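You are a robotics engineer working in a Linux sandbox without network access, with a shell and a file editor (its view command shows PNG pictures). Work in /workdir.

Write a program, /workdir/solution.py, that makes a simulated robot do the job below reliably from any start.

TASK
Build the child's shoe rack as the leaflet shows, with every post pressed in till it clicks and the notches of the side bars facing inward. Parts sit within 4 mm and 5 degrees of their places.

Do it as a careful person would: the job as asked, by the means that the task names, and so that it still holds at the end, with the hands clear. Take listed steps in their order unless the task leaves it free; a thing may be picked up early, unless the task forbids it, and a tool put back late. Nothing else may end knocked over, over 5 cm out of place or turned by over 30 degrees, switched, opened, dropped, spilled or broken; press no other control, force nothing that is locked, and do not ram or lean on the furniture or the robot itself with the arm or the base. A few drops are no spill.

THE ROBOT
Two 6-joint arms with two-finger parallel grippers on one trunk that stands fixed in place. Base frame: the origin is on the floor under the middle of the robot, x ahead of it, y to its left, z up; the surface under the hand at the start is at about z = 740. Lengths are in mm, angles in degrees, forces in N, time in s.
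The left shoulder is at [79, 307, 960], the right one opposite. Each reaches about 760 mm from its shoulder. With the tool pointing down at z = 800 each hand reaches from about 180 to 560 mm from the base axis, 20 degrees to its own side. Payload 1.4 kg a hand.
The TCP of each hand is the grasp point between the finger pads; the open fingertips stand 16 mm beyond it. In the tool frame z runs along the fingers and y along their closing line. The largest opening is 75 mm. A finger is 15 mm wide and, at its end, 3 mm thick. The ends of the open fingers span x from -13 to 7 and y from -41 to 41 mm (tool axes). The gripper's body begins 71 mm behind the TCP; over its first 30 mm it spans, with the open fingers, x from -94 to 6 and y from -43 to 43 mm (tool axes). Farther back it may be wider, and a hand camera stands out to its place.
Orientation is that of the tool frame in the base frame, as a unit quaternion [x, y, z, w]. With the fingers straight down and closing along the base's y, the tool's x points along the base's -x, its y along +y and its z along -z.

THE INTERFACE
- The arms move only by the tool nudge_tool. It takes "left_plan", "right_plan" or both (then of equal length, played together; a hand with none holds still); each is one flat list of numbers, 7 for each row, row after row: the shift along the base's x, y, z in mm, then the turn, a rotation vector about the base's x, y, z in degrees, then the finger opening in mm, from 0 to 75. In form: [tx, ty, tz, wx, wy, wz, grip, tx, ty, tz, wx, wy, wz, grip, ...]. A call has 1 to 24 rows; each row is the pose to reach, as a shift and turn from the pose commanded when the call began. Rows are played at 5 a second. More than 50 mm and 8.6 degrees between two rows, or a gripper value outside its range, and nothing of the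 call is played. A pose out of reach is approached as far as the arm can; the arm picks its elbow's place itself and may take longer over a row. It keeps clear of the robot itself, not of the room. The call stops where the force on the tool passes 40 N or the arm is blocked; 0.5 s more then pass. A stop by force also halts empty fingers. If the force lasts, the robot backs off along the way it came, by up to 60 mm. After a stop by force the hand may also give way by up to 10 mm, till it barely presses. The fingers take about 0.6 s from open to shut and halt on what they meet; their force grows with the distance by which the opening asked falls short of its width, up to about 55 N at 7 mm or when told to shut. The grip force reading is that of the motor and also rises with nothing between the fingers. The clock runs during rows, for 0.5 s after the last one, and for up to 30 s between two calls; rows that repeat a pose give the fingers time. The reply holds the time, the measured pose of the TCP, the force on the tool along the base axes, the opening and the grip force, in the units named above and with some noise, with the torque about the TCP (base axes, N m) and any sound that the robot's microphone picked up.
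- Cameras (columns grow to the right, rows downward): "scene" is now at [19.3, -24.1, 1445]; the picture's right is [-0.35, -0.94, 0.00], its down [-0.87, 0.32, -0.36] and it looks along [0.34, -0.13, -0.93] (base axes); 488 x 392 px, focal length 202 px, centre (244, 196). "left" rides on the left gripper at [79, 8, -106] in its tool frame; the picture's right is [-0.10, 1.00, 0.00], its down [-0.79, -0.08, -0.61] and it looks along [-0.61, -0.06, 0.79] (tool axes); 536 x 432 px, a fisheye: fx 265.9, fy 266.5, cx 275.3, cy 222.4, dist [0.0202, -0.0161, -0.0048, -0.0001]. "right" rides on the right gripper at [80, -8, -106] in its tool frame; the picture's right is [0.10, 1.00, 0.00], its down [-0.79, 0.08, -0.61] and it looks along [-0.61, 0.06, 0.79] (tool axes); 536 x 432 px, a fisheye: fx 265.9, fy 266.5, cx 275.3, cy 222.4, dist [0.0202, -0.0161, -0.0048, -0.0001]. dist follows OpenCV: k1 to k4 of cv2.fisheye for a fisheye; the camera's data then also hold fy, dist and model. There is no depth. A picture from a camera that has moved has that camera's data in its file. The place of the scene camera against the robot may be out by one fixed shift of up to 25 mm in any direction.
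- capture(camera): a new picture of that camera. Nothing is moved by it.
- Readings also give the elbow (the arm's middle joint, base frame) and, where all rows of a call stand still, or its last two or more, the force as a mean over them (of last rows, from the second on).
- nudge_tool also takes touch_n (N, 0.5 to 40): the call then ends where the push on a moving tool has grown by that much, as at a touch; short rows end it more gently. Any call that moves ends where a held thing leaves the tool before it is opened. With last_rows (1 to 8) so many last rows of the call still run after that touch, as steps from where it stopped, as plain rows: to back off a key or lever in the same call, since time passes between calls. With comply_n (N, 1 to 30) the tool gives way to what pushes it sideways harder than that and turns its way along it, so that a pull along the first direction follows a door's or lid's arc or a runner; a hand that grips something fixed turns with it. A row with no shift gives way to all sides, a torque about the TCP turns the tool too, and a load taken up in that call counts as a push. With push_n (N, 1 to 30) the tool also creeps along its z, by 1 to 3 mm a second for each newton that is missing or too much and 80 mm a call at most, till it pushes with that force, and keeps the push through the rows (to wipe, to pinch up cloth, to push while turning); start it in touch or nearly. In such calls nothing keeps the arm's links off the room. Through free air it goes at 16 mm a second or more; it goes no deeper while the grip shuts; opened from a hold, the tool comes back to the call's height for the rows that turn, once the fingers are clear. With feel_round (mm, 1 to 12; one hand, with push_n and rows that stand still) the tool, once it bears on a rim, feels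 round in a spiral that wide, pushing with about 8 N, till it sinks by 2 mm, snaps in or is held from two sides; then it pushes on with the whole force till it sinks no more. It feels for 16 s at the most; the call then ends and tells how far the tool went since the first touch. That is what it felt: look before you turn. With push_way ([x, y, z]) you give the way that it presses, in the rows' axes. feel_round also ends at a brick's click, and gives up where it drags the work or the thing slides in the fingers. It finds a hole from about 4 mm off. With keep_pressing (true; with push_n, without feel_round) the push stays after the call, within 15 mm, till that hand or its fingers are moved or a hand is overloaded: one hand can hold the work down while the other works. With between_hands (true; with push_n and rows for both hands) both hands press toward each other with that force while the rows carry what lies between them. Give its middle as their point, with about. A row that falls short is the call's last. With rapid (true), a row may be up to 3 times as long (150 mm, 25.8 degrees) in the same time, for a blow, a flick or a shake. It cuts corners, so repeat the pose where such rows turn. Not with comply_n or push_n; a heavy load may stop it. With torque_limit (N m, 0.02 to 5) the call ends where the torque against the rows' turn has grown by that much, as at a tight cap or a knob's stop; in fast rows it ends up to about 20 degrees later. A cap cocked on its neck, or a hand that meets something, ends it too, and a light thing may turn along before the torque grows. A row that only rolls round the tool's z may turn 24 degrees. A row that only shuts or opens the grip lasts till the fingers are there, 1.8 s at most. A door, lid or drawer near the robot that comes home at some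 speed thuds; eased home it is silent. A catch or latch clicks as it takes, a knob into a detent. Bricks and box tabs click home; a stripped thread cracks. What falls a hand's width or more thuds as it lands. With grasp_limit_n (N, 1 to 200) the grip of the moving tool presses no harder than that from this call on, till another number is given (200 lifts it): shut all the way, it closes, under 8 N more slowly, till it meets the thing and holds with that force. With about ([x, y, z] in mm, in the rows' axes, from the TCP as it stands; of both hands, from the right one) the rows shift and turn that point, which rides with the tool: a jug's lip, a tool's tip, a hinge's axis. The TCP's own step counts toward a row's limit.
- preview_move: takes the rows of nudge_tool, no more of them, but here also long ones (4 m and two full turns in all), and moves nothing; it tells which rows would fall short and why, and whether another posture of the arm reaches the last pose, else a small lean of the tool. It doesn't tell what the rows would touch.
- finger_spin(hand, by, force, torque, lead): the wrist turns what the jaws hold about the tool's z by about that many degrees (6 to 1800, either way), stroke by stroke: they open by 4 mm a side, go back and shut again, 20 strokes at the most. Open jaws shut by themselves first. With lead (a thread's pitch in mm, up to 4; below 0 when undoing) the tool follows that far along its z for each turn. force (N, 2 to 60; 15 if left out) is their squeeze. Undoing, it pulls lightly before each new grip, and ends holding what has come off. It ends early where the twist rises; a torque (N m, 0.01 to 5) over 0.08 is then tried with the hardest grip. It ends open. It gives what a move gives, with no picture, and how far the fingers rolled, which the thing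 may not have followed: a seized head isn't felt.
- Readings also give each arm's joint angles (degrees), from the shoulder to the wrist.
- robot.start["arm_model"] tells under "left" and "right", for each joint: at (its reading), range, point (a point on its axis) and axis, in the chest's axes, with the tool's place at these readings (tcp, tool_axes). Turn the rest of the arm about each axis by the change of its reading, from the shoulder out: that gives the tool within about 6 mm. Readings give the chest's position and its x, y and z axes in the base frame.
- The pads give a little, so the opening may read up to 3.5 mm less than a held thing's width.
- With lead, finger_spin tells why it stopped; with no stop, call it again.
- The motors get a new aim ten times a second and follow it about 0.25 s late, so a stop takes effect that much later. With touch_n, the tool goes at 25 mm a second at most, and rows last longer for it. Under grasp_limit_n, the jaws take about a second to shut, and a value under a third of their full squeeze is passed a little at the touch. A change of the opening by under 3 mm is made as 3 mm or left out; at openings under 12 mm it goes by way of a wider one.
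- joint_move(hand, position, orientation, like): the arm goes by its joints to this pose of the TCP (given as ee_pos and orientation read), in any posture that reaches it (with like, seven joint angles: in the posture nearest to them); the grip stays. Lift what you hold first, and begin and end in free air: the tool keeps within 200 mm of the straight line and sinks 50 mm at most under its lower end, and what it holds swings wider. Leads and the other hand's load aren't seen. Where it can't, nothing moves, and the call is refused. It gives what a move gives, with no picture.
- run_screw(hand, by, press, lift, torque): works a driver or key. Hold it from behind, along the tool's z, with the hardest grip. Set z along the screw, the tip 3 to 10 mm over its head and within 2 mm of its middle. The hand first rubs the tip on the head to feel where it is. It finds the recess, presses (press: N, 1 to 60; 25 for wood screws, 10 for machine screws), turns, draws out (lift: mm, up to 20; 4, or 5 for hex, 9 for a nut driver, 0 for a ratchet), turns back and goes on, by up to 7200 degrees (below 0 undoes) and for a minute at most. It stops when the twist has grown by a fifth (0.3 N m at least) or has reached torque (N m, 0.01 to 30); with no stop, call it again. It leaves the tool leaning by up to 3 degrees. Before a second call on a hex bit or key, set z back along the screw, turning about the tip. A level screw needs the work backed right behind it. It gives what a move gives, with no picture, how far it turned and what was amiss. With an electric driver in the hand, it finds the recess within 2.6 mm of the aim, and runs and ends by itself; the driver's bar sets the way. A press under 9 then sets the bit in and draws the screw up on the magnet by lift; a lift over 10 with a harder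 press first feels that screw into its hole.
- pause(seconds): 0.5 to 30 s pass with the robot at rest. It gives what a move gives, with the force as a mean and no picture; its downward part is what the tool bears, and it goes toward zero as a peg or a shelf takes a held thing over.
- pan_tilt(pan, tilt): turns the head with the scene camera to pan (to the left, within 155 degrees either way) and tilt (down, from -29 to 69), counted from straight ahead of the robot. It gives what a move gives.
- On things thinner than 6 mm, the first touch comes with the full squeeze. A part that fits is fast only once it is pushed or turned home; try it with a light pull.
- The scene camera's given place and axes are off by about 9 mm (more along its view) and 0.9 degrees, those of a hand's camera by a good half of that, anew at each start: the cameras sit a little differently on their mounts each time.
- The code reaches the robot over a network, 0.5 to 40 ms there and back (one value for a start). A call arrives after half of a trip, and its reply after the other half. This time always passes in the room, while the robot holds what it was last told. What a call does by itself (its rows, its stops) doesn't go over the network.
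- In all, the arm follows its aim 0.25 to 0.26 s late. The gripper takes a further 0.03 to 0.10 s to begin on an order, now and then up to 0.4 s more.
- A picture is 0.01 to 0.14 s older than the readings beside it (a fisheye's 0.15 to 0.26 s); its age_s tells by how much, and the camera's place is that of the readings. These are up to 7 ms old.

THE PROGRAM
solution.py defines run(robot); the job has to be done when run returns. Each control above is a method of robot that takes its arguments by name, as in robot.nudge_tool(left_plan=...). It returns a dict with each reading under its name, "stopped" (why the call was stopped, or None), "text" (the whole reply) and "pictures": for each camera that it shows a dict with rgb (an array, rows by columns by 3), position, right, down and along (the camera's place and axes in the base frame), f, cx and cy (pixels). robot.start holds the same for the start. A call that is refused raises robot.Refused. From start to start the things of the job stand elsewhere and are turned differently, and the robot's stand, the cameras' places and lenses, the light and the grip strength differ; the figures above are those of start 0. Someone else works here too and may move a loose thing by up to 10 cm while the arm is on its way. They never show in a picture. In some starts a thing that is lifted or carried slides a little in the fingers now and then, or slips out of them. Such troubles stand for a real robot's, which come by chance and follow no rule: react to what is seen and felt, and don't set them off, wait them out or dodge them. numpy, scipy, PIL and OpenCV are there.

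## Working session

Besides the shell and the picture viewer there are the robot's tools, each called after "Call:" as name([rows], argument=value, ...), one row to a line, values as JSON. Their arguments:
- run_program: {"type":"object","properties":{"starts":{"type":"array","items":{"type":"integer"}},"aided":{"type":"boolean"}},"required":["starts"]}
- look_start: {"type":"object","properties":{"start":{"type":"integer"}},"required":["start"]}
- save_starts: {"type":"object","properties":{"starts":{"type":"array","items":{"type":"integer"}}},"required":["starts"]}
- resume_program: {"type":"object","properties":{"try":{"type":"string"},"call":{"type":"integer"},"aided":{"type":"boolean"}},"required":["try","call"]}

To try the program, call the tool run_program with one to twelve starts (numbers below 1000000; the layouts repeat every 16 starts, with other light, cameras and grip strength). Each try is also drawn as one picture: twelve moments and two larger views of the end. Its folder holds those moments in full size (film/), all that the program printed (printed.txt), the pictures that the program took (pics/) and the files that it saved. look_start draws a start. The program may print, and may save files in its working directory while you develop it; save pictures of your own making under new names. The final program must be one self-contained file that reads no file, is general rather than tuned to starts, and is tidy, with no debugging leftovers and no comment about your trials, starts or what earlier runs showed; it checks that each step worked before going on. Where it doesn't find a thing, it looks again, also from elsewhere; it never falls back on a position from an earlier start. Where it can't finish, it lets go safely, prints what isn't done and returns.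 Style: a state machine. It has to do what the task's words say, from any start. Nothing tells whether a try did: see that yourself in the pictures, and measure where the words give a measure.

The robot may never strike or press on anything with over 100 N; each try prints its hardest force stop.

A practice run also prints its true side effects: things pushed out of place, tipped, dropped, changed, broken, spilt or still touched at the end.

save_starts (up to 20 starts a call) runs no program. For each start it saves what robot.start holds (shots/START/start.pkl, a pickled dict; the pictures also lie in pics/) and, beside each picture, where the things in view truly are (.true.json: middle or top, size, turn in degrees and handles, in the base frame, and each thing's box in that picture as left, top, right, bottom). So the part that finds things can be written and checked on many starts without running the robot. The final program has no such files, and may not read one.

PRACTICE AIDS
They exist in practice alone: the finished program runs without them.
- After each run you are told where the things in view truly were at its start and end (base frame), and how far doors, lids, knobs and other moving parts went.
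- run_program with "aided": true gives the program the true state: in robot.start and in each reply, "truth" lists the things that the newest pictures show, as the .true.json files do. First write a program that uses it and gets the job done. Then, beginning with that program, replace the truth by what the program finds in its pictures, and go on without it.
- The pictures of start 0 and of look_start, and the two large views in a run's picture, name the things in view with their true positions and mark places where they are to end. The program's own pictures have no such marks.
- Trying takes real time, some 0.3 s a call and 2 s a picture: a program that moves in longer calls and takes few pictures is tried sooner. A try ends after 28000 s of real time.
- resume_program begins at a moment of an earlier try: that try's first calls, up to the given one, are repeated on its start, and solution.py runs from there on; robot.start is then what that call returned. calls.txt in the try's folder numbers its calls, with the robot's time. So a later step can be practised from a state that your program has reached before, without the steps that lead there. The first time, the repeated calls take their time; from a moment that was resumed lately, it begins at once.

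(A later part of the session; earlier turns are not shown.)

View /workdir/runs/015_start4/film.png

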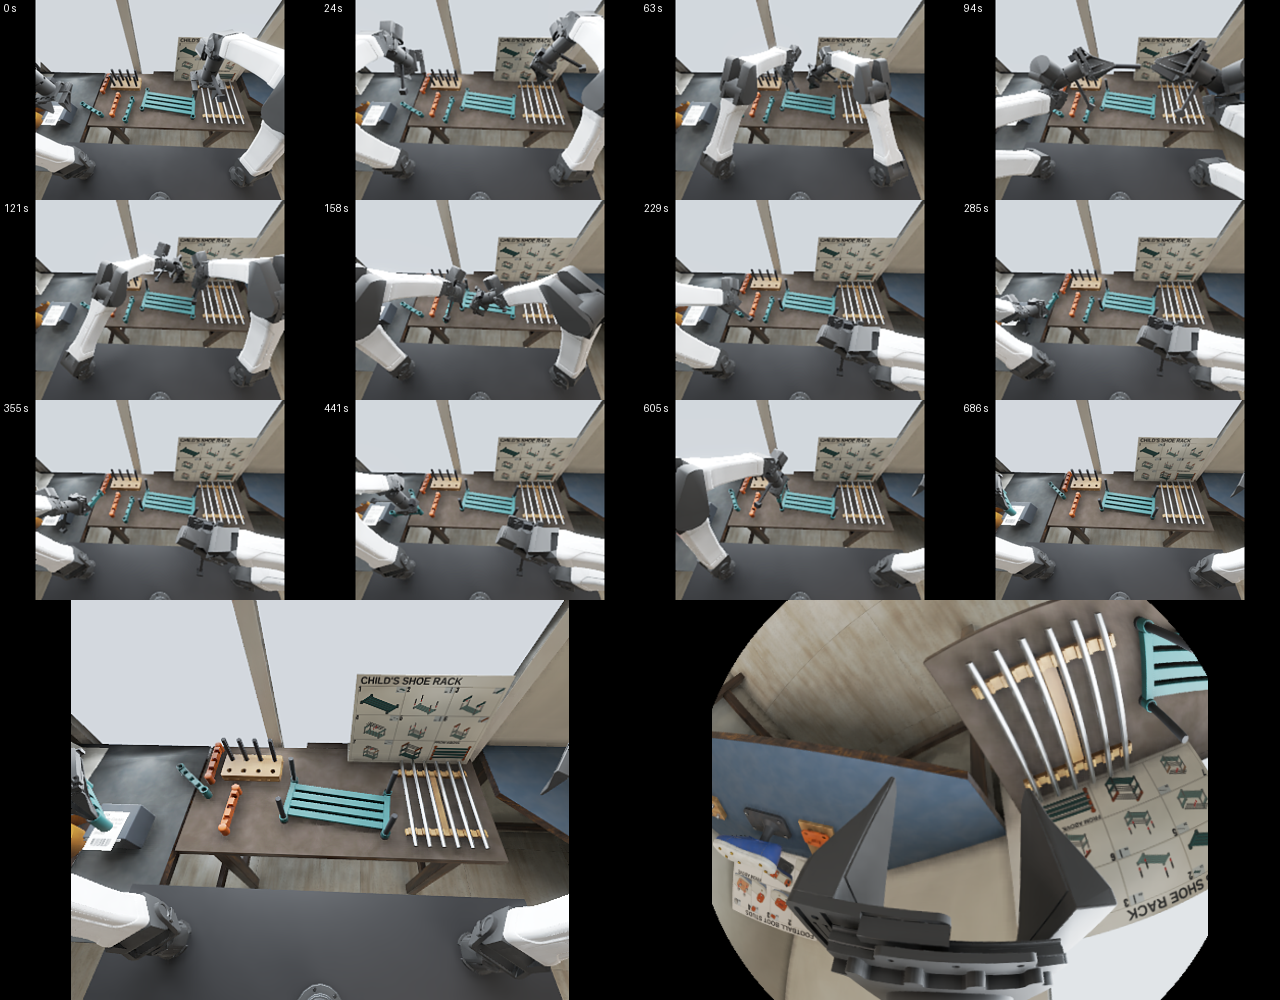

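```bash
cd /workdir; awk '/^#378 choose/{f=1} f' runs/015_start4/trace.txt | grep -n "" | sed -e 's/po[0-9]*:[0-9/]* //g' -e 's/ra[0-9]*:[0-9/]* //g' | cut -c1-230 | awk 'NR>25' | head -130
```

```text
26:      #407 t=445 left 2 rows [328.3 427.2 763.6] F [-0.7 -0.6  3. ] w 38.4 
27:      #409 t=447 left 6 rows [328.4 427.1 819.2] F [-0.8 -0.7 -3.1] w 38.4 
28:#409 choose: left middle bar 
29:#409 pick: left middle bar ('left', 1.0, array([325.9, 410.4, 763.7]), array([-0. ,  0.3, -1. ]))
30:      #411 t=453 left 24 rows [315.6 411.6 832.9] F [ 1.  -1.5 -3.1] w 38.4 
31:      #413 t=455 left 8 rows [328.1 415.9 817.3] F [0.7 0.4 1.7] w 38.4 
32:    look #414 left 0.2s known 21 mi12:100/131 mi11:98/145 to14:93/67 | shelf [-8.  -6.3 -0.3]; middle bar [-57.  -15.9   0.1]
33:      #416 t=457 left 9 rows [322.9 418.6 763. ] F [-0.3 -0.8  2.2] w 38.4 
34:      #418 t=459 left 2 rows [323.1 418.4 762.7] F [ 0.3 -0.9  3.9] w 17.6 
35:      #420 t=460 left 6 rows [321.9 419.7 818.7] F [ 0.3 -0.5 -3.4] w 17.6 
36:#420 carry: left middle bar 
37:#420 fit: left middle bar ('left', 0.1, array([458.6, 114.2, 871.6]), array([ 0.3, -0. , -1. ]))
38:      #422 t=465 left 21 rows [465.  116.9 916.5] F [ 0.8 -0.7  1.5] w 17.6 
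39:    look #423 left 0.6s known 21 sh0:97/335 mi12:98/42 to14:94/112 to13:100/72 | shelf [-7.7 -5.  -0.3]; middle bar [ 71.6 -94.8 153.3]
40:       misfit [  4.3   1.3 -45.8   4.4   1.8 -45.1] unsure 0.61
41:      #425 t=471 right 19 rows [522.2  27.8 935.2] F [-5.8 -2.9  1.1] w 74.6 
42:    look #426 right 0.5s known 21 mi12:93/138 to13:96/109 to14:94/68 mi11:79/131 sh0:97/38 | shelf [-7.7 -5.1 -0.3]; middle bar [ 72.1 -94.5 152.2]
43:       misfit [  3.6   1.  -44.3   3.6   1.4 -44.5] unsure 0.40
44:      #428 t=474 left 8 rows [468.1 117.  893.9] F [ 0.2 -1.3  0.9] w 17.6 
45:      #430 t=476 left 8 rows [468.9 117.1 893.6] F [-0.6 -0.3  1.2] w 17.6 
46:       hovered [ -0.7   1.1 -22.4  -0.7   1.  -22.5]
47:    look #431 right 0.4s known 21 mi12:90/146 to13:91/114 to14:85/68 mi11:84/129 sh0:97/35 | shelf [-7.8 -5.2 -0.3]; middle bar [ 76.7 -93.6 129.9]
48:       misfit [ -1.    0.3 -22.1  -1.1   0.1 -22. ] unsure 0.52
49:       hovered [ -1.    0.3 -22.1  -1.1   0.1 -22. ]
50:      #433 t=478 left 7 rows [467.2 117.9 871.9] F [ 0.3 -0.7  2.4] w 17.6 
51:    look #434 right 0.3s known 21 mi12:85/137 to13:90/115 to14:86/66 mi11:84/98 sh0:97/31 | shelf [-8.  -5.5 -0.3]; middle bar [-6.3 -4.6  0. ]
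52:       misfit [-0.2 -0.2 -0.  -0.2 -0.1 -0.4] unsure 0.78
53:#434 secure: left middle bar 
54:      #436 t=480 left 2 rows [466.9 118.1 869.8] F [-0.9  0.2  1.9] w 38.4 
55:      #438 t=482 left 7 rows [463.7 120.8 924.1] F [-0.9 -0.6 -3.1] w 38.4 
56:#438 choose: left middle bar 
57:#438 press: left middle bar 
58:      #440 t=487 right 20 rows [ 310.3 -471.4 1027.2] F [-0.4 -0.4 -2.9] w 74.6 
59:      #442 t=490 left 13 rows [536.9 115.4 953.4] F [ 6.3 -3.3  1.9] w 74.9 
60:    look #443 left 0.5s known 21 sh0:99/331 mi12:96/97 | shelf [-9.  -6.3 -0.3]; middle bar [-7.3 -5.5 -0.3]
61:      #445 t=492 left 2 rows [537.4 115.2 953.5] F [ 8.1 -2.5  1.9] w 0.0 
62:      #447 t=494 left 9 rows [540.8 114.6 903.1] F [-0.1 -0.1  2.5] w 0.0 
63:      #449 t=496 left 9 rows [536.4 115.7 906.4] F [-1.1  0.   5.9] w 0.0 
64:      #451 t=499 left 9 rows [542.5 112.3 897.7] F [ 0.8 -0.2  4.5] w 0.0 
65:     press 16
66:      #453 t=501 left 6 rows [539.7 113.8 891.5] F [-2.3  1.2 19.3] w 0.0 
67:     press 20
68:      #455 t=502 left 6 rows [537.8 113.4 888.5] F [-3.3  0.6 23.7] w 0.0 
69:     press 24
70:      #457 t=504 left 6 rows [536.8 114.6 882.7] F [-0.8  0.2 26.6] w 0.0 
71:     press 28
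72:      #459 t=506 left 6 rows [542.2 112.  895.5] F [-0.6 -0.1  6.5] w 0.0 stops so far: 1 | stopped in row 6 (left hand): the arm was blocked (hand on something outside); the commanded pose is now the measured one
73:      #461 t=507 left 4 rows [542.4 112.6 896.5] F [-1.2  0.2  3. ] w 0.0 stops so far: 1
74:      #463 t=509 left 6 rows [535.1 115.5 940.4] F [-6.1  1.8 -1.9] w 0.0 stops so far: 1
75:#463 choose: left middle bar 
76:#463 press: left middle bar 
77:      #465 t=512 left 12 rows [392.3 131.3 942.3] F [-0.6 -0.2  0.4] w 74.9 stops so far: 1
78:    look #466 left 0.6s known 21 sh0:88/321 mi12:93/89 to13:97/102 to14:92/127 | shelf [-8.6 -5.1 -0.3]; middle bar [-6.3 -5.4 -0.8]
79:      #468 t=514 left 2 rows [392.1 131.3 939.9] F [-1.1  0.2  1.1] w 0.0 stops so far: 1
80:      #470 t=516 left 8 rows [392.4 130.3 905.8] F [-0.3 -1.6  7.6] w 0.0 stops so far: 1
81:      #472 t=518 left 8 rows [396.  128.3 896.3] F [-1.2 -0.5  3.1] w 0.0 stops so far: 1
82:      #474 t=520 left 8 rows [389.7 132.2 905.3] F [ 0.9 -1.1  9. ] w 0.0 stops so far: 1
83:     press 16
84:      #476 t=522 left 6 rows [385.7 133.7 902.1] F [-0.5 -0.3 22.3] w 0.0 stops so far: 1
85:     press 20
86:      #478 t=524 left 6 rows [383.7 134.2 898.3] F [-0.8 -0.5 25.3] w 0.0 stops so far: 1
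87:     press 24
88:      #480 t=526 left 6 rows [382.4 135.1 896.3] F [-1.4  0.2 28.5] w 0.0 stops so far: 1
89:     press 28
90:      #482 t=527 left 6 rows [381.9 135.3 895.8] F [ 0.7 -0.8 32.1] w 0.0 stops so far: 1
91:      #484 t=529 left 4 rows [389.5 132.6 906. ] F [ 2.5 -1.9  6. ] w 0.0 stops so far: 1
92:      #486 t=530 left 6 rows [387.6 134.7 953.5] F [ 0.  -0.9 -1.9] w 0.0 stops so far: 1
93:#486 choose: left middle bar 
94:#486 press: left middle bar 
95:      #488 t=534 left 13 rows [540.7 113.2 956.9] F [ 7.6 -3.1  1.8] w 74.9 stops so far: 1
96:    look #489 left 0.5s known 21 sh0:99/322 mi12:96/100 | shelf [-8.9 -6.  -0.3]; middle bar [-7.  -6.3 -0.9]
97:      #491 t=536 left 2 rows [540.9 113.1 957. ] F [ 3.2 -1.4 -0.1] w 0.0 stops so far: 1
98:      #493 t=538 left 9 rows [540.5 114.6 902.1] F [ 0.  -0.5  2.3] w 0.0 stops so far: 1
99:     press 16
100:      #495 t=540 left 6 rows [538.2 115.8 893.2] F [ 1.6 -1.7 15.7] w 0.0 stops so far: 1
101:     press 20
102:      #497 t=542 left 6 rows [536.3 116.  889.7] F [ 0.6 -1.6 19.1] w 0.0 stops so far: 1
103:     press 24
104:      #499 t=543 left 6 rows [536.  116.2 888.2] F [ 0.9 -2.1 24. ] w 0.0 stops so far: 1
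105:     press 28
106:      #501 t=545 left 6 rows [534.8 116.6 882.3] F [-0.9 -1.  26.3] w 0.0 stops so far: 1
107:      #503 t=547 left 7 rows [541.7 114.  897.9] F [ 4.3 -2.3  1.5] w 0.0 stops so far: 1
108:      #505 t=549 left 6 rows [538.6 114.8 950.6] F [ 0.1 -0.7 -3.3] w 0.0 stops so far: 1
109:#505 choose: left middle bar 
110:#505 press: left middle bar 
111:      #507 t=552 left 12 rows [395.9 130.1 957.1] F [ 4.  -2.5  1. ] w 74.9 stops so far: 1
112:    look #508 left 0.3s known 21 sh0:94/341 mi12:98/88 to13:99/98 to14:95/130 | shelf [-8.7 -5.8 -0.3]; middle bar [-6.1 -5.2 -1. ]
113:      #510 t=553 left 2 rows [396.1 130.  956.8] F [ 4.4 -3.2  1.7] w 0.0 stops so far: 1
114:      #512 t=556 left 9 rows [391.1 132.1 906.1] F [0.4 0.  6.5] w 0.0 stops so far: 1
115:      #514 t=558 left 8 rows [394.3 129.1 899.9] F [0.1 0.  2.8] w 0.0 stops so far: 1
116:      #516 t=560 left 8 rows [391.9 131.5 905.8] F [0.  0.2 9.3] w 0.0 stops so far: 1
117:     press 16
118:      #518 t=562 left 6 rows [388.4 132.6 902.8] F [-1.3 -0.7 19.4] w 0.0 stops so far: 1
119:     press 20
120:      #520 t=564 left 6 rows [385.8 133.6 900.5] F [-0.5  0.5 23.6] w 0.0 stops so far: 1
121:     press 24
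122:      #522 t=565 left 6 rows [384.7 134.6 896.7] F [ 0.4 -0.7 26.6] w 0.0 stops so far: 1
123:     press 28
124:      #524 t=567 left 6 rows [383.7 135.  896.1] F [-0.8  0.8 30.9] w 0.0 stops so far: 1
125:      #526 t=568 left 4 rows [391.9 131.9 906.6] F [-1.2  0.4  2.8] w 0.0 stops so far: 1
126:      #528 t=570 left 6 rows [391.6 133.7 958.3] F [-0.4  0.1 -2.5] w 0.0 stops so far: 1
127:#528 choose: left middle bar 
128:#528 press: left middle bar 
129:      #530 t=573 left 12 rows [537.3 114.5 951.9] F [ 7.7 -1.9  2.1] w 74.6 stops so far: 1
130:    look #531 left 0.5s known 21 sh0:97/326 mi12:96/96 | shelf [-9.5 -6.3 -0.3]; middle bar [-7.  -5.7 -1. ]
131:      #533 t=575 left 2 rows [537.  114.5 951.4] F [ 6.2 -2.9  1.2] w 0.0 stops so far: 1
132:      #535 t=577 left 8 rows [539.4 114.7 901.2] F [ 0.3 -0.8  2.4] w 0.0 stops so far: 1
133:     press 16
134:      #537 t=579 left 6 rows [537.4 115.4 891.9] F [ 1.5 -2.  16.8] w 0.0 stops so far: 1
135:     press 20
136:      #539 t=581 left 6 rows [535.8 116.1 889. ] F [ 0.2 -0.9 20.3] w 0.0 stops so far: 1
137:     press 24
138:      #541 t=582 left 6 rows [535.1 115.7 885.4] F [-0.1 -1.8 23.3] w 0.0 stops so far: 1
139:     press 28
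140:      #543 t=584 left 6 rows [534.2 116.3 882. ] F [-2.1 -0.8 26.5] w 0.0 stops so far: 1
141:      #545 t=586 left 7 rows [541.2 113.7 897.3] F [ 2.7 -1.2  1. ] w 0.0 stops so far: 1
142:      #547 t=588 left 6 rows [539.3 114.1 957.1] F [-0.9 -0.3 -2.1] w 0.0 stops so far: 1
143:#547 choose: left middle bar 
144:#547 press: left middle bar 
145:      #549 t=591 left 12 rows [393.8 130.8 956.4] F [ 4.9 -2.8  1.3] w 74.9 stops so far: 1
146:    look #550 left 0.6s known 21 sh0:91/336 mi12:99/88 to13:93/100 to14:94/132 | shelf [-9.2 -5.4 -0.3]; middle bar [-7.  -5.7 -1.1]
147:      #552 t=593 left 2 rows [393.8 130.7 956.1] F [ 4.  -2.9  0.3] w 0.0 stops so far: 1
148:      #554 t=595 left 9 rows [390.1 131.9 905.9] F [-0.7 -1.8  7.1] w 0.0 stops so far: 1
149:      #556 t=598 left 8 rows [390.3 131.8 905.4] F [-0.3 -0.6 11.8] w 0.0 stops so far: 1
150:      #558 t=600 left 8 rows [394.9 128.7 895.5] F [ 0.9 -0.4  4.9] w 0.0 stops so far: 1
151:     press 16
152:      #560 t=602 left 6 rows [392.1 128.9 892.9] F [ 1.4  0.3 18.9] w 0.0 stops so far: 1
153:     press 20
154:      #562 t=603 left 6 rows [390.3 129.9 891. ] F [ 0.4 -0.8 22.9] w 0.0 stops so far: 1
155:     press 24
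```

```bash
cd /workdir; awk '/^#32 fit/{f=1} /^#55 choose/{f=0} f' runs/015_start4/trace.txt | grep -v look | cut -c1-200;  awk '/^#191 pick/{f=1} /^#214 choose/{f=0} f' runs/015_start4/trace.txt | grep -v look | cut -c1-200
```

```text
#32 fit: lower far left post ('left', 0.6, array([534.2, 103.3, 845.1]), array([ 0.4,  0.3, -0.9]))
      #34 t=46 left 24 rows [533.4 102.  890.7] F [ 8.  -5.   0.5] w 14.7 
      #36 t=47 left 3 rows [535.3 102.8 886.8] F [ 7.3 -3.9  0.4] w 14.7 
       misfit [  5.    1.4 -37.4] unsure 5.22
      #39 t=52 right 16 rows [549.7 -43.1 828.6] F [-6.1 -1.4  0.7] w 74.9 
       misfit [  3.   -0.1 -38.1] unsure 0.52
      #42 t=55 left 8 rows [537.3 103.4 869.8] F [-1.2  0.7  1.8] w 14.7 
       hovered [  0.6   0.2 -23.8]
       misfit [  0.9   0.  -23.4] unsure 0.66
      #45 t=58 left 10 rows [538.1 102.9 868.2] F [ 0.4 -0.8  1.4] w 14.7 
       hovered [  0.4   0.4 -21.7]
      #47 t=60 left 7 rows [537.8 103.1 848.7] F [-0.3  0.3  2.9] w 14.7 
#47 secure: lower far left post 
     press 16
      #49 t=62 left 6 rows [534.3 102.5 843.3] F [-3.2  0.6 17.8] w 14.7 heard: snap
      #51 t=63 left 4 rows [538.  103.7 848.7] F [-3.4  0.5 -0.4] w 14.7 
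      #53 t=64 left 2 rows [538.1 103.7 848.9] F [ 0.5 -0.1  0.6] w 35.8 
      #55 t=66 left 6 rows [540.6 101.6 907.6] F [ 3.5 -2.3 -1.1] w 35.8 
#191 pick: right middle bar ('left', 4.2, array([351.7, 384.6, 760.8]), array([ 0.3,  0.6, -0.7]))
      #193 t=229 left 24 rows [354.8 388.6 827.9] F [0.7 0.5 1.4] w 38.7 
      #195 t=230 left 4 rows [355.5 389.1 818.4] F [0.8 0.2 1.3] w 38.7 
      #198 t=233 left 9 rows [348.2 388.9 762.3] F [ 1.3 -0.1  3.3] w 38.7 
      #200 t=235 left 8 rows [352.7 389.3 762.8] F [ 0.8 -0.9  1.9] w 38.7 
      #202 t=236 left 2 rows [353.6 389.5 763. ] F [0.5 0.2 3.6] w 20.5 
      #204 t=238 left 6 rows [358.6 389.7 822.6] F [-1.4 -0.3 -4.3] w 20.5 
#205 carry: right middle bar 
#205 set_down: right middle bar ('left', 9.7, array([371.3, 381.2, 760. ]), array([ 0.5,  0.5, -0.7]))
      #207 t=242 left 10 rows [368.7 385.1 813.2] F [0.1 0.6 2.6] w 20.5 
      #210 t=245 left 9 rows [371.  388.1 763.7] F [0.2 0.2 6.5] w 20.5 
      #212 t=246 left 2 rows [370.  388.2 762. ] F [1.3 0.3 1.5] w 37.4 
      #214 t=248 left 6 rows [373.7 391.  820.6] F [ 0.5 -0.4 -3.8] w 37.4 
```

```bash
cd /workdir; ls runs/015_start4 runs/015_start4/pics | head -30; ls v | head -50; tail -5 runs/015_start4/calls.txt | cut -c1-300; grep -n "heard" runs/015_start4/trace.txt | cut -c1-200
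```

```text
runs/015_start4:
calls.txt
film
film.png
over
pics
printed.txt
snaps
solution.py
trace.txt

runs/015_start4/pics:
000_left.json
000_left.png
000_right.json
000_right.png
000_scene.json
000_scene.png
005_scene.json
005_scene.png
008_left.json
008_left.png
012_left.json
012_left.png
016_left.json
016_left.png
020_right.json
020_right.png
023_right.json
023_right.png
a.png
b.png
lay.png
632 682.1 s nudge_tool
633 682.2 s preview_move
634 685.1 s nudge_tool
635 685.1 s preview_move
636 686.5 s nudge_tool
41:      #49 t=62 left 6 rows [534.3 102.5 843.3] F [-3.2  0.6 17.8] w 14.7 heard: snap
82:      #99 t=122 right 6 rows [ 488.8 -189.5  846.5] F [-1.5 -0.5 19.1] w 14.7 heard: snap
111:      #131 t=158 left 6 rows [391.1 126.5 847.4] F [-1.1  1.3 20. ] w 14.7 heard: snap
163:      #185 t=219 left 6 rows [ 350.3 -180.5  847.8] F [-0.6 -0.9 18. ] w 14.7 heard: snap
```

```bash
cd /workdir; awk '/^#547 choose/{f=1} f' runs/015_start4/trace.txt | sed -e 's/po[0-9]*:[0-9/]* //g' -e 's/ra[0-9]*:[0-9/]* //g' -e 's/the commanded pose.*//' | cut -c1-200 | awk 'NR>14' | head -60; grep -n -B8 -A6 "held thing left" runs/015_start4/trace.txt | sed -e 's/po[0-9]*:[0-9/]* //g' -e 's/ra[0-9]*:[0-9/]* //g' | cut -c1-200 | head -24
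```

```text
     press 28
      #566 t=607 left 6 rows [388.6 130.7 886.5] F [ 0.8 -0.7 28.3] w 0.0 stops so far: 1
      #568 t=608 left 4 rows [395.2 129.1 896.4] F [ 0.7 -0.9  1.2] w 0.0 stops so far: 1
      #570 t=610 left 6 rows [389.9 134.4 952. ] F [ 0.5  0.1 -2.8] w 0.0 stops so far: 1
#570 choose: left middle bar 
#570 press: left middle bar 
#570 choose: left middle bar 
#570 pick: right middle bar ('left', 6.2, array([399.5, 411.9, 760.9]), array([ 0.6,  0.4, -0.7]))
      #572 t=615 left 18 rows [402.8 420.2 819.9] F [-0.5 -0.8  5.4] w 3.5 stops so far: 1
    look #573 left 0.4s known 21 mi11:51/106 to13:56/81 to14:84/122 | shelf [-9.2 -5.3 -0.3]; middle bar [ 2.9 -4.9  0.1]
      #575 t=618 left 9 rows [452.2 431.3 808.6] F [-2.6 -1.3 13.3] w 3.8 stops so far: 1
      #577 t=620 left 9 rows [465.  434.3 808.1] F [-0.1  0.2  2.7] w 3.8 stops so far: 2 | stopped in row 9 (left hand): the arm was blocked (hand on something outside); 
  TROUBLE stopped in row 9 (left hand): the arm was blocked (hand on something outside); 
#577 recover: right middle bar 
#577 choose: right middle bar 
#577 pick: right middle bar ('left', 5.8, array([406.6, 410.9, 760.9]), array([ 0.6,  0.4, -0.7]))
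      #579 t=624 left 12 rows [400.1 414.6 804.8] F [ 1.1 -0.9  1.5] w 3.8 stops so far: 2
    look #580 left 0.5s known 21 to13:66/92 mi11:9/64 to14:79/122 | shelf [-9.2 -5.3 -0.3]; middle bar [ 2.8 -4.9  0.1]
      #582 t=627 left 9 rows [410.7 419.1 855.6] F [-0.2 -0.5  2.1] w 4.2 stops so far: 2
    look #583 left 0.7s known 21 mi11:72/139 to14:78/130 to13:76/68 | shelf [-9.2 -5.4 -0.3]; middle bar [67.5 13.9 -0. ]
  TROUBLE the middle bar has been moved
#583 recover: right middle bar 
#583 choose: right middle bar 
#583 pick: right middle bar ('left', 12.5, array([512. , 452.9, 763.7]), array([ 0.2,  0.2, -1. ]))
      #585 t=633 left 18 rows [514.6 461.2 823.7] F [ 0.1 -1.2  4.3] w 4.2 stops so far: 2
    look #586 left 0.2s known 21 to14:96/136 mi11:74/86 | shelf [-9.2 -5.4 -0.3]; middle bar [66.4 13.8 -0. ]
      #588 t=636 left 8 rows [514.5 461.6 819.7] F [-3.5 -3.1 25.5] w 4.2 stops so far: 2
      #590 t=637 left 8 rows [515.5 459.5 823.5] F [-0.8 -0.4  4.8] w 4.2 stops so far: 3 | stopped in row 5 (left hand): the arm was blocked (hand on something outside); 
  TROUBLE stopped in row 5 (left hand): the arm was blocked (hand on something outside); 
#590 recover: right middle bar 
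#590 choose: right middle bar 
#590 pick: right middle bar ('left', 13.6, array([511.6, 453.4, 765. ]), array([ 0.,  0., -1.]))
      #592 t=641 left 13 rows [528.7 469.8 830.6] F [7.7 1.7 5.4] w 4.2 stops so far: 3
    look #593 left 0.3s known 21 mi11:83/116 to14:100/140 | shelf [-9.2 -5.3 -0.3]; middle bar [66.1 13.1 -0. ]
      #595 t=644 left 10 rows [524.9 467.9 816.6] F [-3.3 -0.2 27.5] w 4.8 stops so far: 3
      #597 t=645 left 8 rows [527.4 466.8 823.2] F [3.  0.2 6.3] w 4.8 stops so far: 4 | stopped in row 4 (left hand): the arm was blocked (hand on something outside); 
  TROUBLE stopped in row 4 (left hand): the arm was blocked (hand on something outside); 
#597 recover: right middle bar 
#597 choose: right middle bar 
#597 pick: right middle bar ('left', 12.7, array([510.7, 452. , 763.7]), array([ 0.2,  0.2, -1. ]))
      #599 t=649 left 12 rows [509.4 457.5 823.7] F [-0.6 -0.6 14.1] w 5.1 stops so far: 4
    look #600 left 0.3s known 21 to14:96/138 mi11:72/115 | shelf [-9.2 -5.3 -0.3]; middle bar [66.6 13.6 -0. ]
      #602 t=652 left 9 rows [508.5 458.3 815.3] F [-6.6 -3.6 32.2] w 5.1 stops so far: 4
      #604 t=653 left 8 rows [530.4 464.8 826. ] F [5.8 2.5 6. ] w 5.1 stops so far: 5, the hardest at 42 N | stopped in row 3 (left hand): the force on the tool passed its limit at 42 N (the readings
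  TROUBLE stopped in row 3 (left hand): the force on the tool passed its limit at 42 N (the readings are from after the stop); 
#604 recover: right middle bar 
#604 choose: right middle bar 
#604 pick: right middle bar ('left', 13.8, array([511.2, 452.5, 763.7]), array([ 0.2,  0.2, -1. ]))
      #606 t=656 left 9 rows [499.6 457.  823.8] F [ 3.5  1.3 13.6] w 5.1 stops so far: 5, the hardest at 42 N
    look #607 left 0.3s known 21 to14:99/137 mi11:82/105 | shelf [-9.2 -5.3 -0.3]; middle bar [64.1  6.  -0. ]
      #609 t=659 left 9 rows [497.8 455.9 814.2] F [-5.4 -1.5 31.8] w 5.1 stops so far: 5, the hardest at 42 N
      #611 t=660 left 8 rows [501.  456.2 825.3] F [-0.6 -0.8  5.6] w 5.1 stops so far: 6, the hardest at 45 N | stopped in row 4 (left hand): the force on the tool passed its limit at 45 N (the readi
  TROUBLE stopped in row 4 (left hand): the force on the tool passed its limit at 45 N (the readings are from after the stop); 
#611 recover: right middle bar 
#611 choose: right middle bar 
#611 pick: right middle bar ('left', 12.2, array([509.3, 445.6, 765. ]), array([ 0.,  0., -1.]))
      #613 t=664 left 12 rows [515.7 457.6 822.6] F [ 5.   1.9 13.8] w 5.1 stops so far: 6, the hardest at 45 N
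    look #614 left 0.3s known 21 to14:99/136 mi11:72/81 to13:100/15 | shelf [-9.2 -5.3 -0.3]; middle bar [66.9  5.5 -0. ]
      #616 t=667 left 8 rows [516.  455.7 818.4] F [-7.  -1.8 27.8] w 5.4 stops so far: 6, the hardest at 45 N
      #618 t=668 left 8 rows [517.2 455.6 824. ] F [5.  1.2 5.1] w 5.4 stops so far: 7, the hardest at 45 N | stopped in row 4 (left hand): the arm was blocked (hand on something outside); 
308-      #376 t=411 left 2 rows [404.7 417.8 763.1] F [-0.3 -0.7  3.6] w 37.8 
309-      #378 t=412 left 6 rows [405.8 419.  818.5] F [ 0.1 -1.3 -2.8] w 37.8 
310-#378 choose: right middle bar 
311-#378 pick: right middle bar ('left', 4.3, array([400.8, 407.9, 760.7]), array([ 0.6,  0.4, -0.7]))
312-      #380 t=415 left 8 rows [402.8 416.4 818.3] F [ 0.2 -0.8  2.6] w 37.8 
313-    look #381 left 0.3s known 21 mi11:77/122 to13:63/79 to14:89/123 | shelf [-8.1 -6.2 -0.3]; middle bar [67.6  1.5  0.2]
314-      #383 t=417 left 9 rows [405.  414.1 762.8] F [ 0.8 -1.6  2.6] w 37.8 
315-      #385 t=419 left 2 rows [405.2 414.  762.9] F [1.  0.2 3. ] w 20.8 
316:      #387 t=421 left 6 rows [404.9 413.9 818.3] F [-0.1 -0.1 -0.1] w 0.0 stopped in row 6 (left hand): the held thing left the tool; the commanded pose is now the measured one
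317:  TROUBLE stopped in row 6 (left hand): the held thing left the tool; the commanded pose is now the measured one
318-#387 recover: right middle bar 
319-  TROUBLE the middle bar has slipped out of the fingers
320-#387 recover: right middle bar 
321-      #389 t=422 left 2 rows [405.  413.6 818.4] F [-1.4  0.2 -0.7] w 35.8 
322-#389 choose: right middle bar 
323-#389 pick: left middle bar ('left', 6.0, array([377.7, 203.6, 764.9]), array([-0., -0., -1.]))
```

```bash
cd /workdir; ls runs; ls runs/00*/ | head -80; ls dev | tr '\n' ' '
```

```text
002_start7
003_start4
004_start4
005_start4
006_start4
007_start4
008_start4
009_start4
010_start4
011_start4
012_start0
012_start14
012_start3
012_start9
013_start0
014_start4
015_start4
runs/002_start7/:
pics

runs/003_start4/:
calls.txt
film
film.png
pics
printed.txt
solution.py

runs/004_start4/:
calls.txt
film
film.png
log.pkl
pics
printed.txt
solution.py

runs/005_start4/:
calls.txt
film
film.png
log.pkl
pics
printed.txt
solution.py

runs/006_start4/:
calls.txt
film
film.png
log.pkl
pics
printed.txt
solution.py

runs/007_start4/:
calls.txt
film
film.png
log.pkl
pics
printed.txt
solution.py

runs/008_start4/:
a.pkl
calls.txt
film
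film.png
log.pkl
pics
printed.txt
solution.py

runs/009_start4/:
calls.txt
film
film.png
log.pkl
pics
printed.txt
solution.py
Ts.pkl __pycache__ base0.py base1.py cal4_left.pkl cal4_right.pkl common.py conf.py ed.py exp2.py exp3.py f0.txt f1.txt fake.py fing.pkl fk.sh kin.py layouts.pkl layouts.py lib.py plot.py shp0.py snap.py t1.py t10.py t11.py t12.py t13.py t14.py t15.py t16.py t17.py t2.py t20.py t21.py t22.py t23.py t24.py t25.py t26.py t3.py t30.py t31.py t32.py t33.py t34.py t35.py t36.py t37.py t4.py t5.py t6.py t7.py t8.py t9.py trace.py trk0.py vis0.py 
```

```bash
cd /workdir/dev; cat common.py; cat > t38.py <<'E'
from common import *
import glob,json
c=np.array([680,-330,870.]); out=[]
for f in glob.glob('/workdir/runs/*_start4/pics/*_right.json')+glob.glob('/workdir/runs/*_start4/pics/*_left.json'):
    if 'true' in f: continue
    j=json.load(open(f)); d=c-np.array(j['position']); a=np.degrees(np.arccos(unit(d)@np.array(j['along'])))
    if a<40 and unit(d)@np.array(j['down'])<0.2: out.append((round(norm(d)),round(a),f))
for o in sorted(out)[:12]: print(o)
E
python t38.py
```

```text
import sys,pickle,subprocess,importlib,time,json,os
sys.path[:0]=['/workdir','/workdir/dev']
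subprocess.run([sys.executable,'/workdir/build.py','/workdir/dev/lib.py','/workdir/dev/snap.py'],check=True)
from lib import *
import lib
from mont import mont
np.set_printoptions(precision=2,suppress=True,linewidth=200)
def overlay(sight,view,things=None,s=2,fits=None):
    b=sight.belief; img=cv2.resize((255*(view.rgb/255)**.8)[:,:,::-1].astype(np.uint8),None,fx=s,fy=s,interpolation=cv2.INTER_CUBIC)
    for t in things or b.known():
        X=inv(b.camera(view.name))@b.where(t); P,o=sight.outline(view,t.kind,X,sight.surroundings(view.name,thing=t))
        for u in (view.pixels(apply(X,P))+.5)*s-.5: cv2.circle(img,tuple(np.round(u*16).astype(int)),14,(255,0,255),-1,cv2.LINE_AA,4)
        if t.kind in BARS:
            u=(view.pixels(apply(X,[[0,0,34],[22,0,34]]))*s).astype(int); cv2.line(img,tuple(u[0]),tuple(u[1]),(0,255,255),2)
        if fits and fits.get(t):
            u=(view.pixels(apply(X,P.mean(0) if len(P) else np.zeros(3)))*s).astype(int); cv2.putText(img,'%d'%(100*fits[t].share),tuple(u),0,.5,(0,255,0),1)
    return img
NAMES={'bottom shelf':SHELF,'rack post':POST,'rack rail':RAIL,'middle side bar':MIDDLE_BAR,'top side bar':TOP_BAR}
def errors(b,truth):
    out=[]
    for tr in truth:
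        k=NAMES.get(tr['name']); c=[t for t in b.known() if t.kind is k]
        if k is None: continue
        if not c: out.append((tr['name'],None,None)); continue
        d=[apply(b.where(t),k.shape.ball[:3]*(k is not SHELF)+[0,0,13*(k is SHELF)])-tr['centre'] for t in c]; i=np.argmin(norm(np.array(d)))
        out.append((tr['name'],d[i],c[i]))
    return out
import glob
def snap(run,n,kind='look'):
    f=glob.glob(f'/workdir/runs/{run:03d}_*/snaps/{kind}{n:03d}*.pkl') if kind=='look' else glob.glob(f'/workdir/runs/{run:03d}_*/snaps/state{n:03d}_{kind}.pkl')
    job=load_obj(f[0]); st=pickle.load(open('/workdir/shots/0/start.pkl','rb')); job.planner.fields=Planner(job.belief,job.room,job.sight,st).fields
    job.folder=os.path.dirname(os.path.dirname(f[0])); return job
def picture(folder,n):
    looks=sorted(glob.glob(f'{folder}/snaps/look*.pkl')); pics=sorted((f for f in glob.glob(f'{folder}/pics/*.png') if 'scene' not in f and '/000_' not in f),key=lambda f:int(os.path.basename(f).split('_')[0]))
    f=pics[len(pics)-len(looks)+looks.index(f'{folder}/snaps/look{n:03d}.pkl')]; p=json.load(open(f[:-4]+'.json')); p['rgb']=cv2.imread(f)[:,:,::-1]; return f[:-4].split('_')[-1],p
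(352, 37, '/workdir/runs/015_start4/pics/023_right.json')
(354, 31, '/workdir/runs/003_start4/pics/004_right.json')
(354, 39, '/workdir/runs/014_start4/pics/015_right.json')
(361, 14, '/workdir/runs/015_start4/pics/102_right.json')
(370, 40, '/workdir/runs/003_start4/pics/007_right.json')
(372, 23, '/workdir/runs/015_start4/pics/105_left.json')
(372, 23, '/workdir/runs/015_start4/pics/111_left.json')
(411, 22, '/workdir/runs/003_start4/pics/002_right.json')
(425, 14, '/workdir/runs/015_start4/pics/027_right.json')
(430, 16, '/workdir/runs/014_start4/pics/018_right.json')
(471, 38, '/workdir/runs/014_start4/pics/025_left.json')
(521, 39, '/workdir/runs/005_start4/pics/110_right.json')
```

```bash
cd /workdir; python - <<'E'
import cv2,numpy as np
a=cv2.imread('runs/003_start4/pics/004_right.png'); b=cv2.imread('runs/015_start4/pics/102_right.png')
cv2.imwrite('v/a.png',np.hstack([cv2.resize(x,None,fx=1.4,fy=1.4,interpolation=cv2.INTER_CUBIC)[:460] for x in (a,b)]))
E
```

```text
(no output)
```

View /workdir/v/a.png

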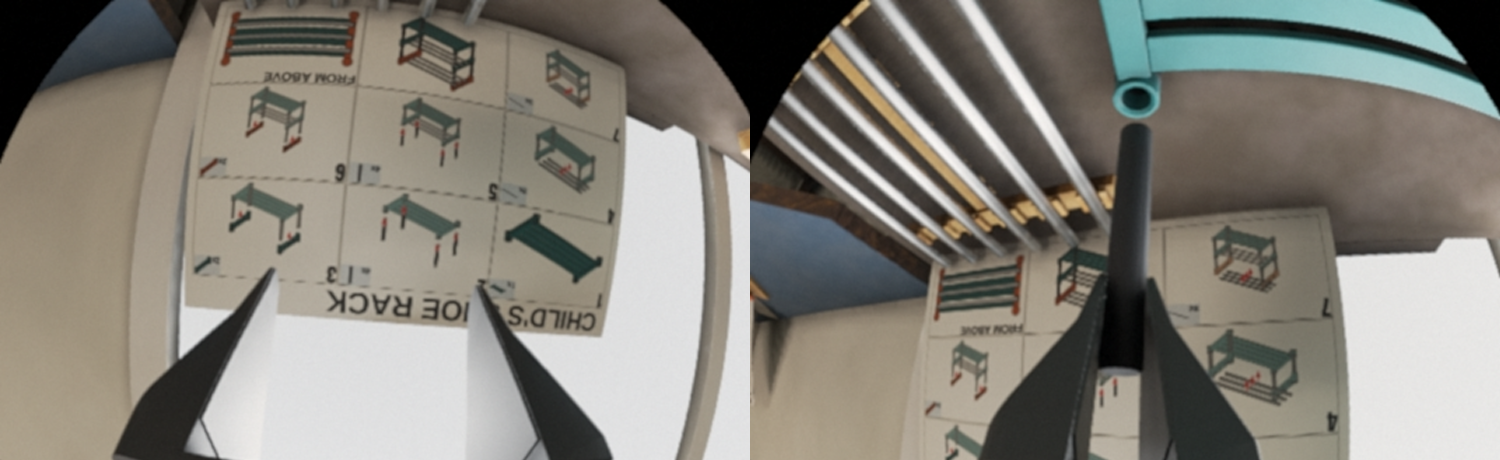

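```bash
cd /workdir/dev; grep -n "^      #1[56]" ../runs/015_start4/trace.txt | cut -c1-120; cat > t38.py <<'E'
from common import *
job=snap(15,170,'recover'); b=job.belief
for h in HANDS: print(h,job.arms[h].q/DEG, b.tool(h)[:3,3], b.tool(h)[:3,2])
kin=b.kin['left']; T=kin.forward(job.arms['left'].aim)
for dz in (0,-10,-25,-60,-100):
    q=kin.inverse(shifted(T,dz*UP)); A,_=arm_balls(kin,q,14); B,_=arm_balls(b.kin['right'],job.arms['right'].q,75)
    d=norm(A[:,None,:3]-B[None,:,:3])-A[:,None,3]-B[None,:,3]; i,j=np.unravel_index(d.argmin(),d.shape); print(dz,d.min(),i,len(A),j,A[i],B[j])
    n=len(A)-LINK_BALLS; print(np.round(d[n:,n:].min(1)), np.round(d[n:,:n].min(1)), np.round(d[:n,n:].min(0)))
E
python t38.py
```

```text
10:      #16 t=24 right 17 rows [ 464.2 -276.7  984.5] F [-4.3 -0.2 -2.7] w 74.9 
125:      #150 t=179 right 5 rows [ 313.  -471.5 1024.2] F [ 1.2 -0.4 -2.9] w 74.6 
126:      #152 t=184 left 24 rows [ 351.1 -185.3  889.2] F [ 5.5 -7.8  0.9] w 14.7 
129:      #155 t=190 right 24 rows [ 235.4 -178.4  948.8] F [-1.   0.9  2.5] w 74.6 
130:      #157 t=191 right 1 rows [ 236.3 -177.5  949. ] F [-1.1  0.1  1.6] w 74.6 
133:      #160 t=194 left 9 rows [ 355.7 -182.   872.4] F [0.  0.  1.5] w 14.7 
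134:      #162 t=197 left 10 rows [ 353.8 -179.5  871.7] F [ 0.5 -0.4  1.4] w 14.7 
135:      #164 t=199 left 10 rows [ 351.8 -178.3  870.1] F [-1.4  3.2  4. ] w 14.7 
136:      #166 t=202 left 10 rows [ 354.  -180.2  873.2] F [-0.7 -0.2  1.9] w 14.7 
140:      #169 t=205 left 8 rows [ 354.1 -182.6  871.5] F [0.1 0.6 2.2] w 14.7 
left [ 56.81  50.92  59.2   39.1   77.02 -26.69] [ 345.11 -174.88  866.41] [ 0.05 -0.52 -0.85]
right [ 56.43 -30.82 139.49  50.22 130.99  63.5 ] [ 230.93 -190.88  943.66] [ 0.67 -0.17 -0.72]
0 40.3629253094591 68 80 50 [ 319.07 -102.47 1080.95   42.  ] [ 236.34 -155.28 1065.52   17.  ]
[119.  71.  62.  63.  79. 106. 144. 190. 233. 277. 323. 362. 377.] [ 66.  40.  55.  81. 116. 147. 182. 225. 265. 300. 331. 358. 361.] [102. 168. 208. 245. 284. 323. 363. 330. 293. 256. 225. 192. 196.]
-10 39.307037214711514 68 80 50 [ 319.07 -102.47 1070.95   42.  ] [ 236.34 -155.28 1065.52   17.  ]
[123.  73.  63.  63.  79. 105. 143. 189. 233. 277. 323. 362. 377.] [ 67.  39.  54.  79. 114. 146. 181. 224. 265. 299. 330. 358. 361.] [106. 173. 213. 250. 288. 328. 368. 334. 296. 259. 226. 192. 194.]
-25 39.621486126270895 68 80 50 [ 319.07 -102.47 1055.95   42.  ] [ 236.34 -155.28 1065.52   17.  ]
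[130.  77.  66.  65.  79. 104. 141. 188. 232. 276. 322. 362. 377.] [ 65.  40.  53.  77. 111. 144. 179. 223. 263. 298. 330. 358. 361.] [113. 181. 221. 256. 294. 334. 376. 342. 303. 264. 229. 193. 193.]
-60 30.592876133409852 68 80 42 [ 319.07 -102.47 1020.95   42.  ] [ 242.04 -132.97 1010.04   10.97]
[148.  92.  77.  71.  80. 101. 135. 184. 229. 275. 322. 362. 377.] [ 58.  31.  40.  66. 102. 139. 174. 219. 259. 295. 329. 358. 361.] [133. 203. 240. 274. 311. 349. 394. 360. 319. 277. 239. 198. 193.]
-100 29.74613054638868 68 80 36 [ 319.07 -102.47  980.95   42.  ] [ 250.52 -138.91  984.07    5.96]
[173. 115.  96.  83.  84.  99. 128. 179. 226. 273. 321. 362. 377.] [ 56.  30.  36.  56.  89. 128. 167. 212. 253. 291. 327. 358. 361.] [159. 231. 265. 297. 332. 369. 412. 378. 339. 297. 255. 209. 198.]
```

```bash
cd /workdir; ls runs/015_start4/film; python - <<'E'
import cv2,numpy as np
a=[cv2.imread(f'runs/015_start4/over/{n:03d}.jpg') for n in (120,196)]
cv2.imwrite('v/a.png',np.hstack([x[:470] for x in a]))
E
```

```text
00_0s.png
01_24s.png
02_63s.png
03_94s.png
04_121s.png
05_158s.png
06_229s.png
07_285s.png
08_355s.png
09_441s.png
10_605s.png
11_686s.png
```

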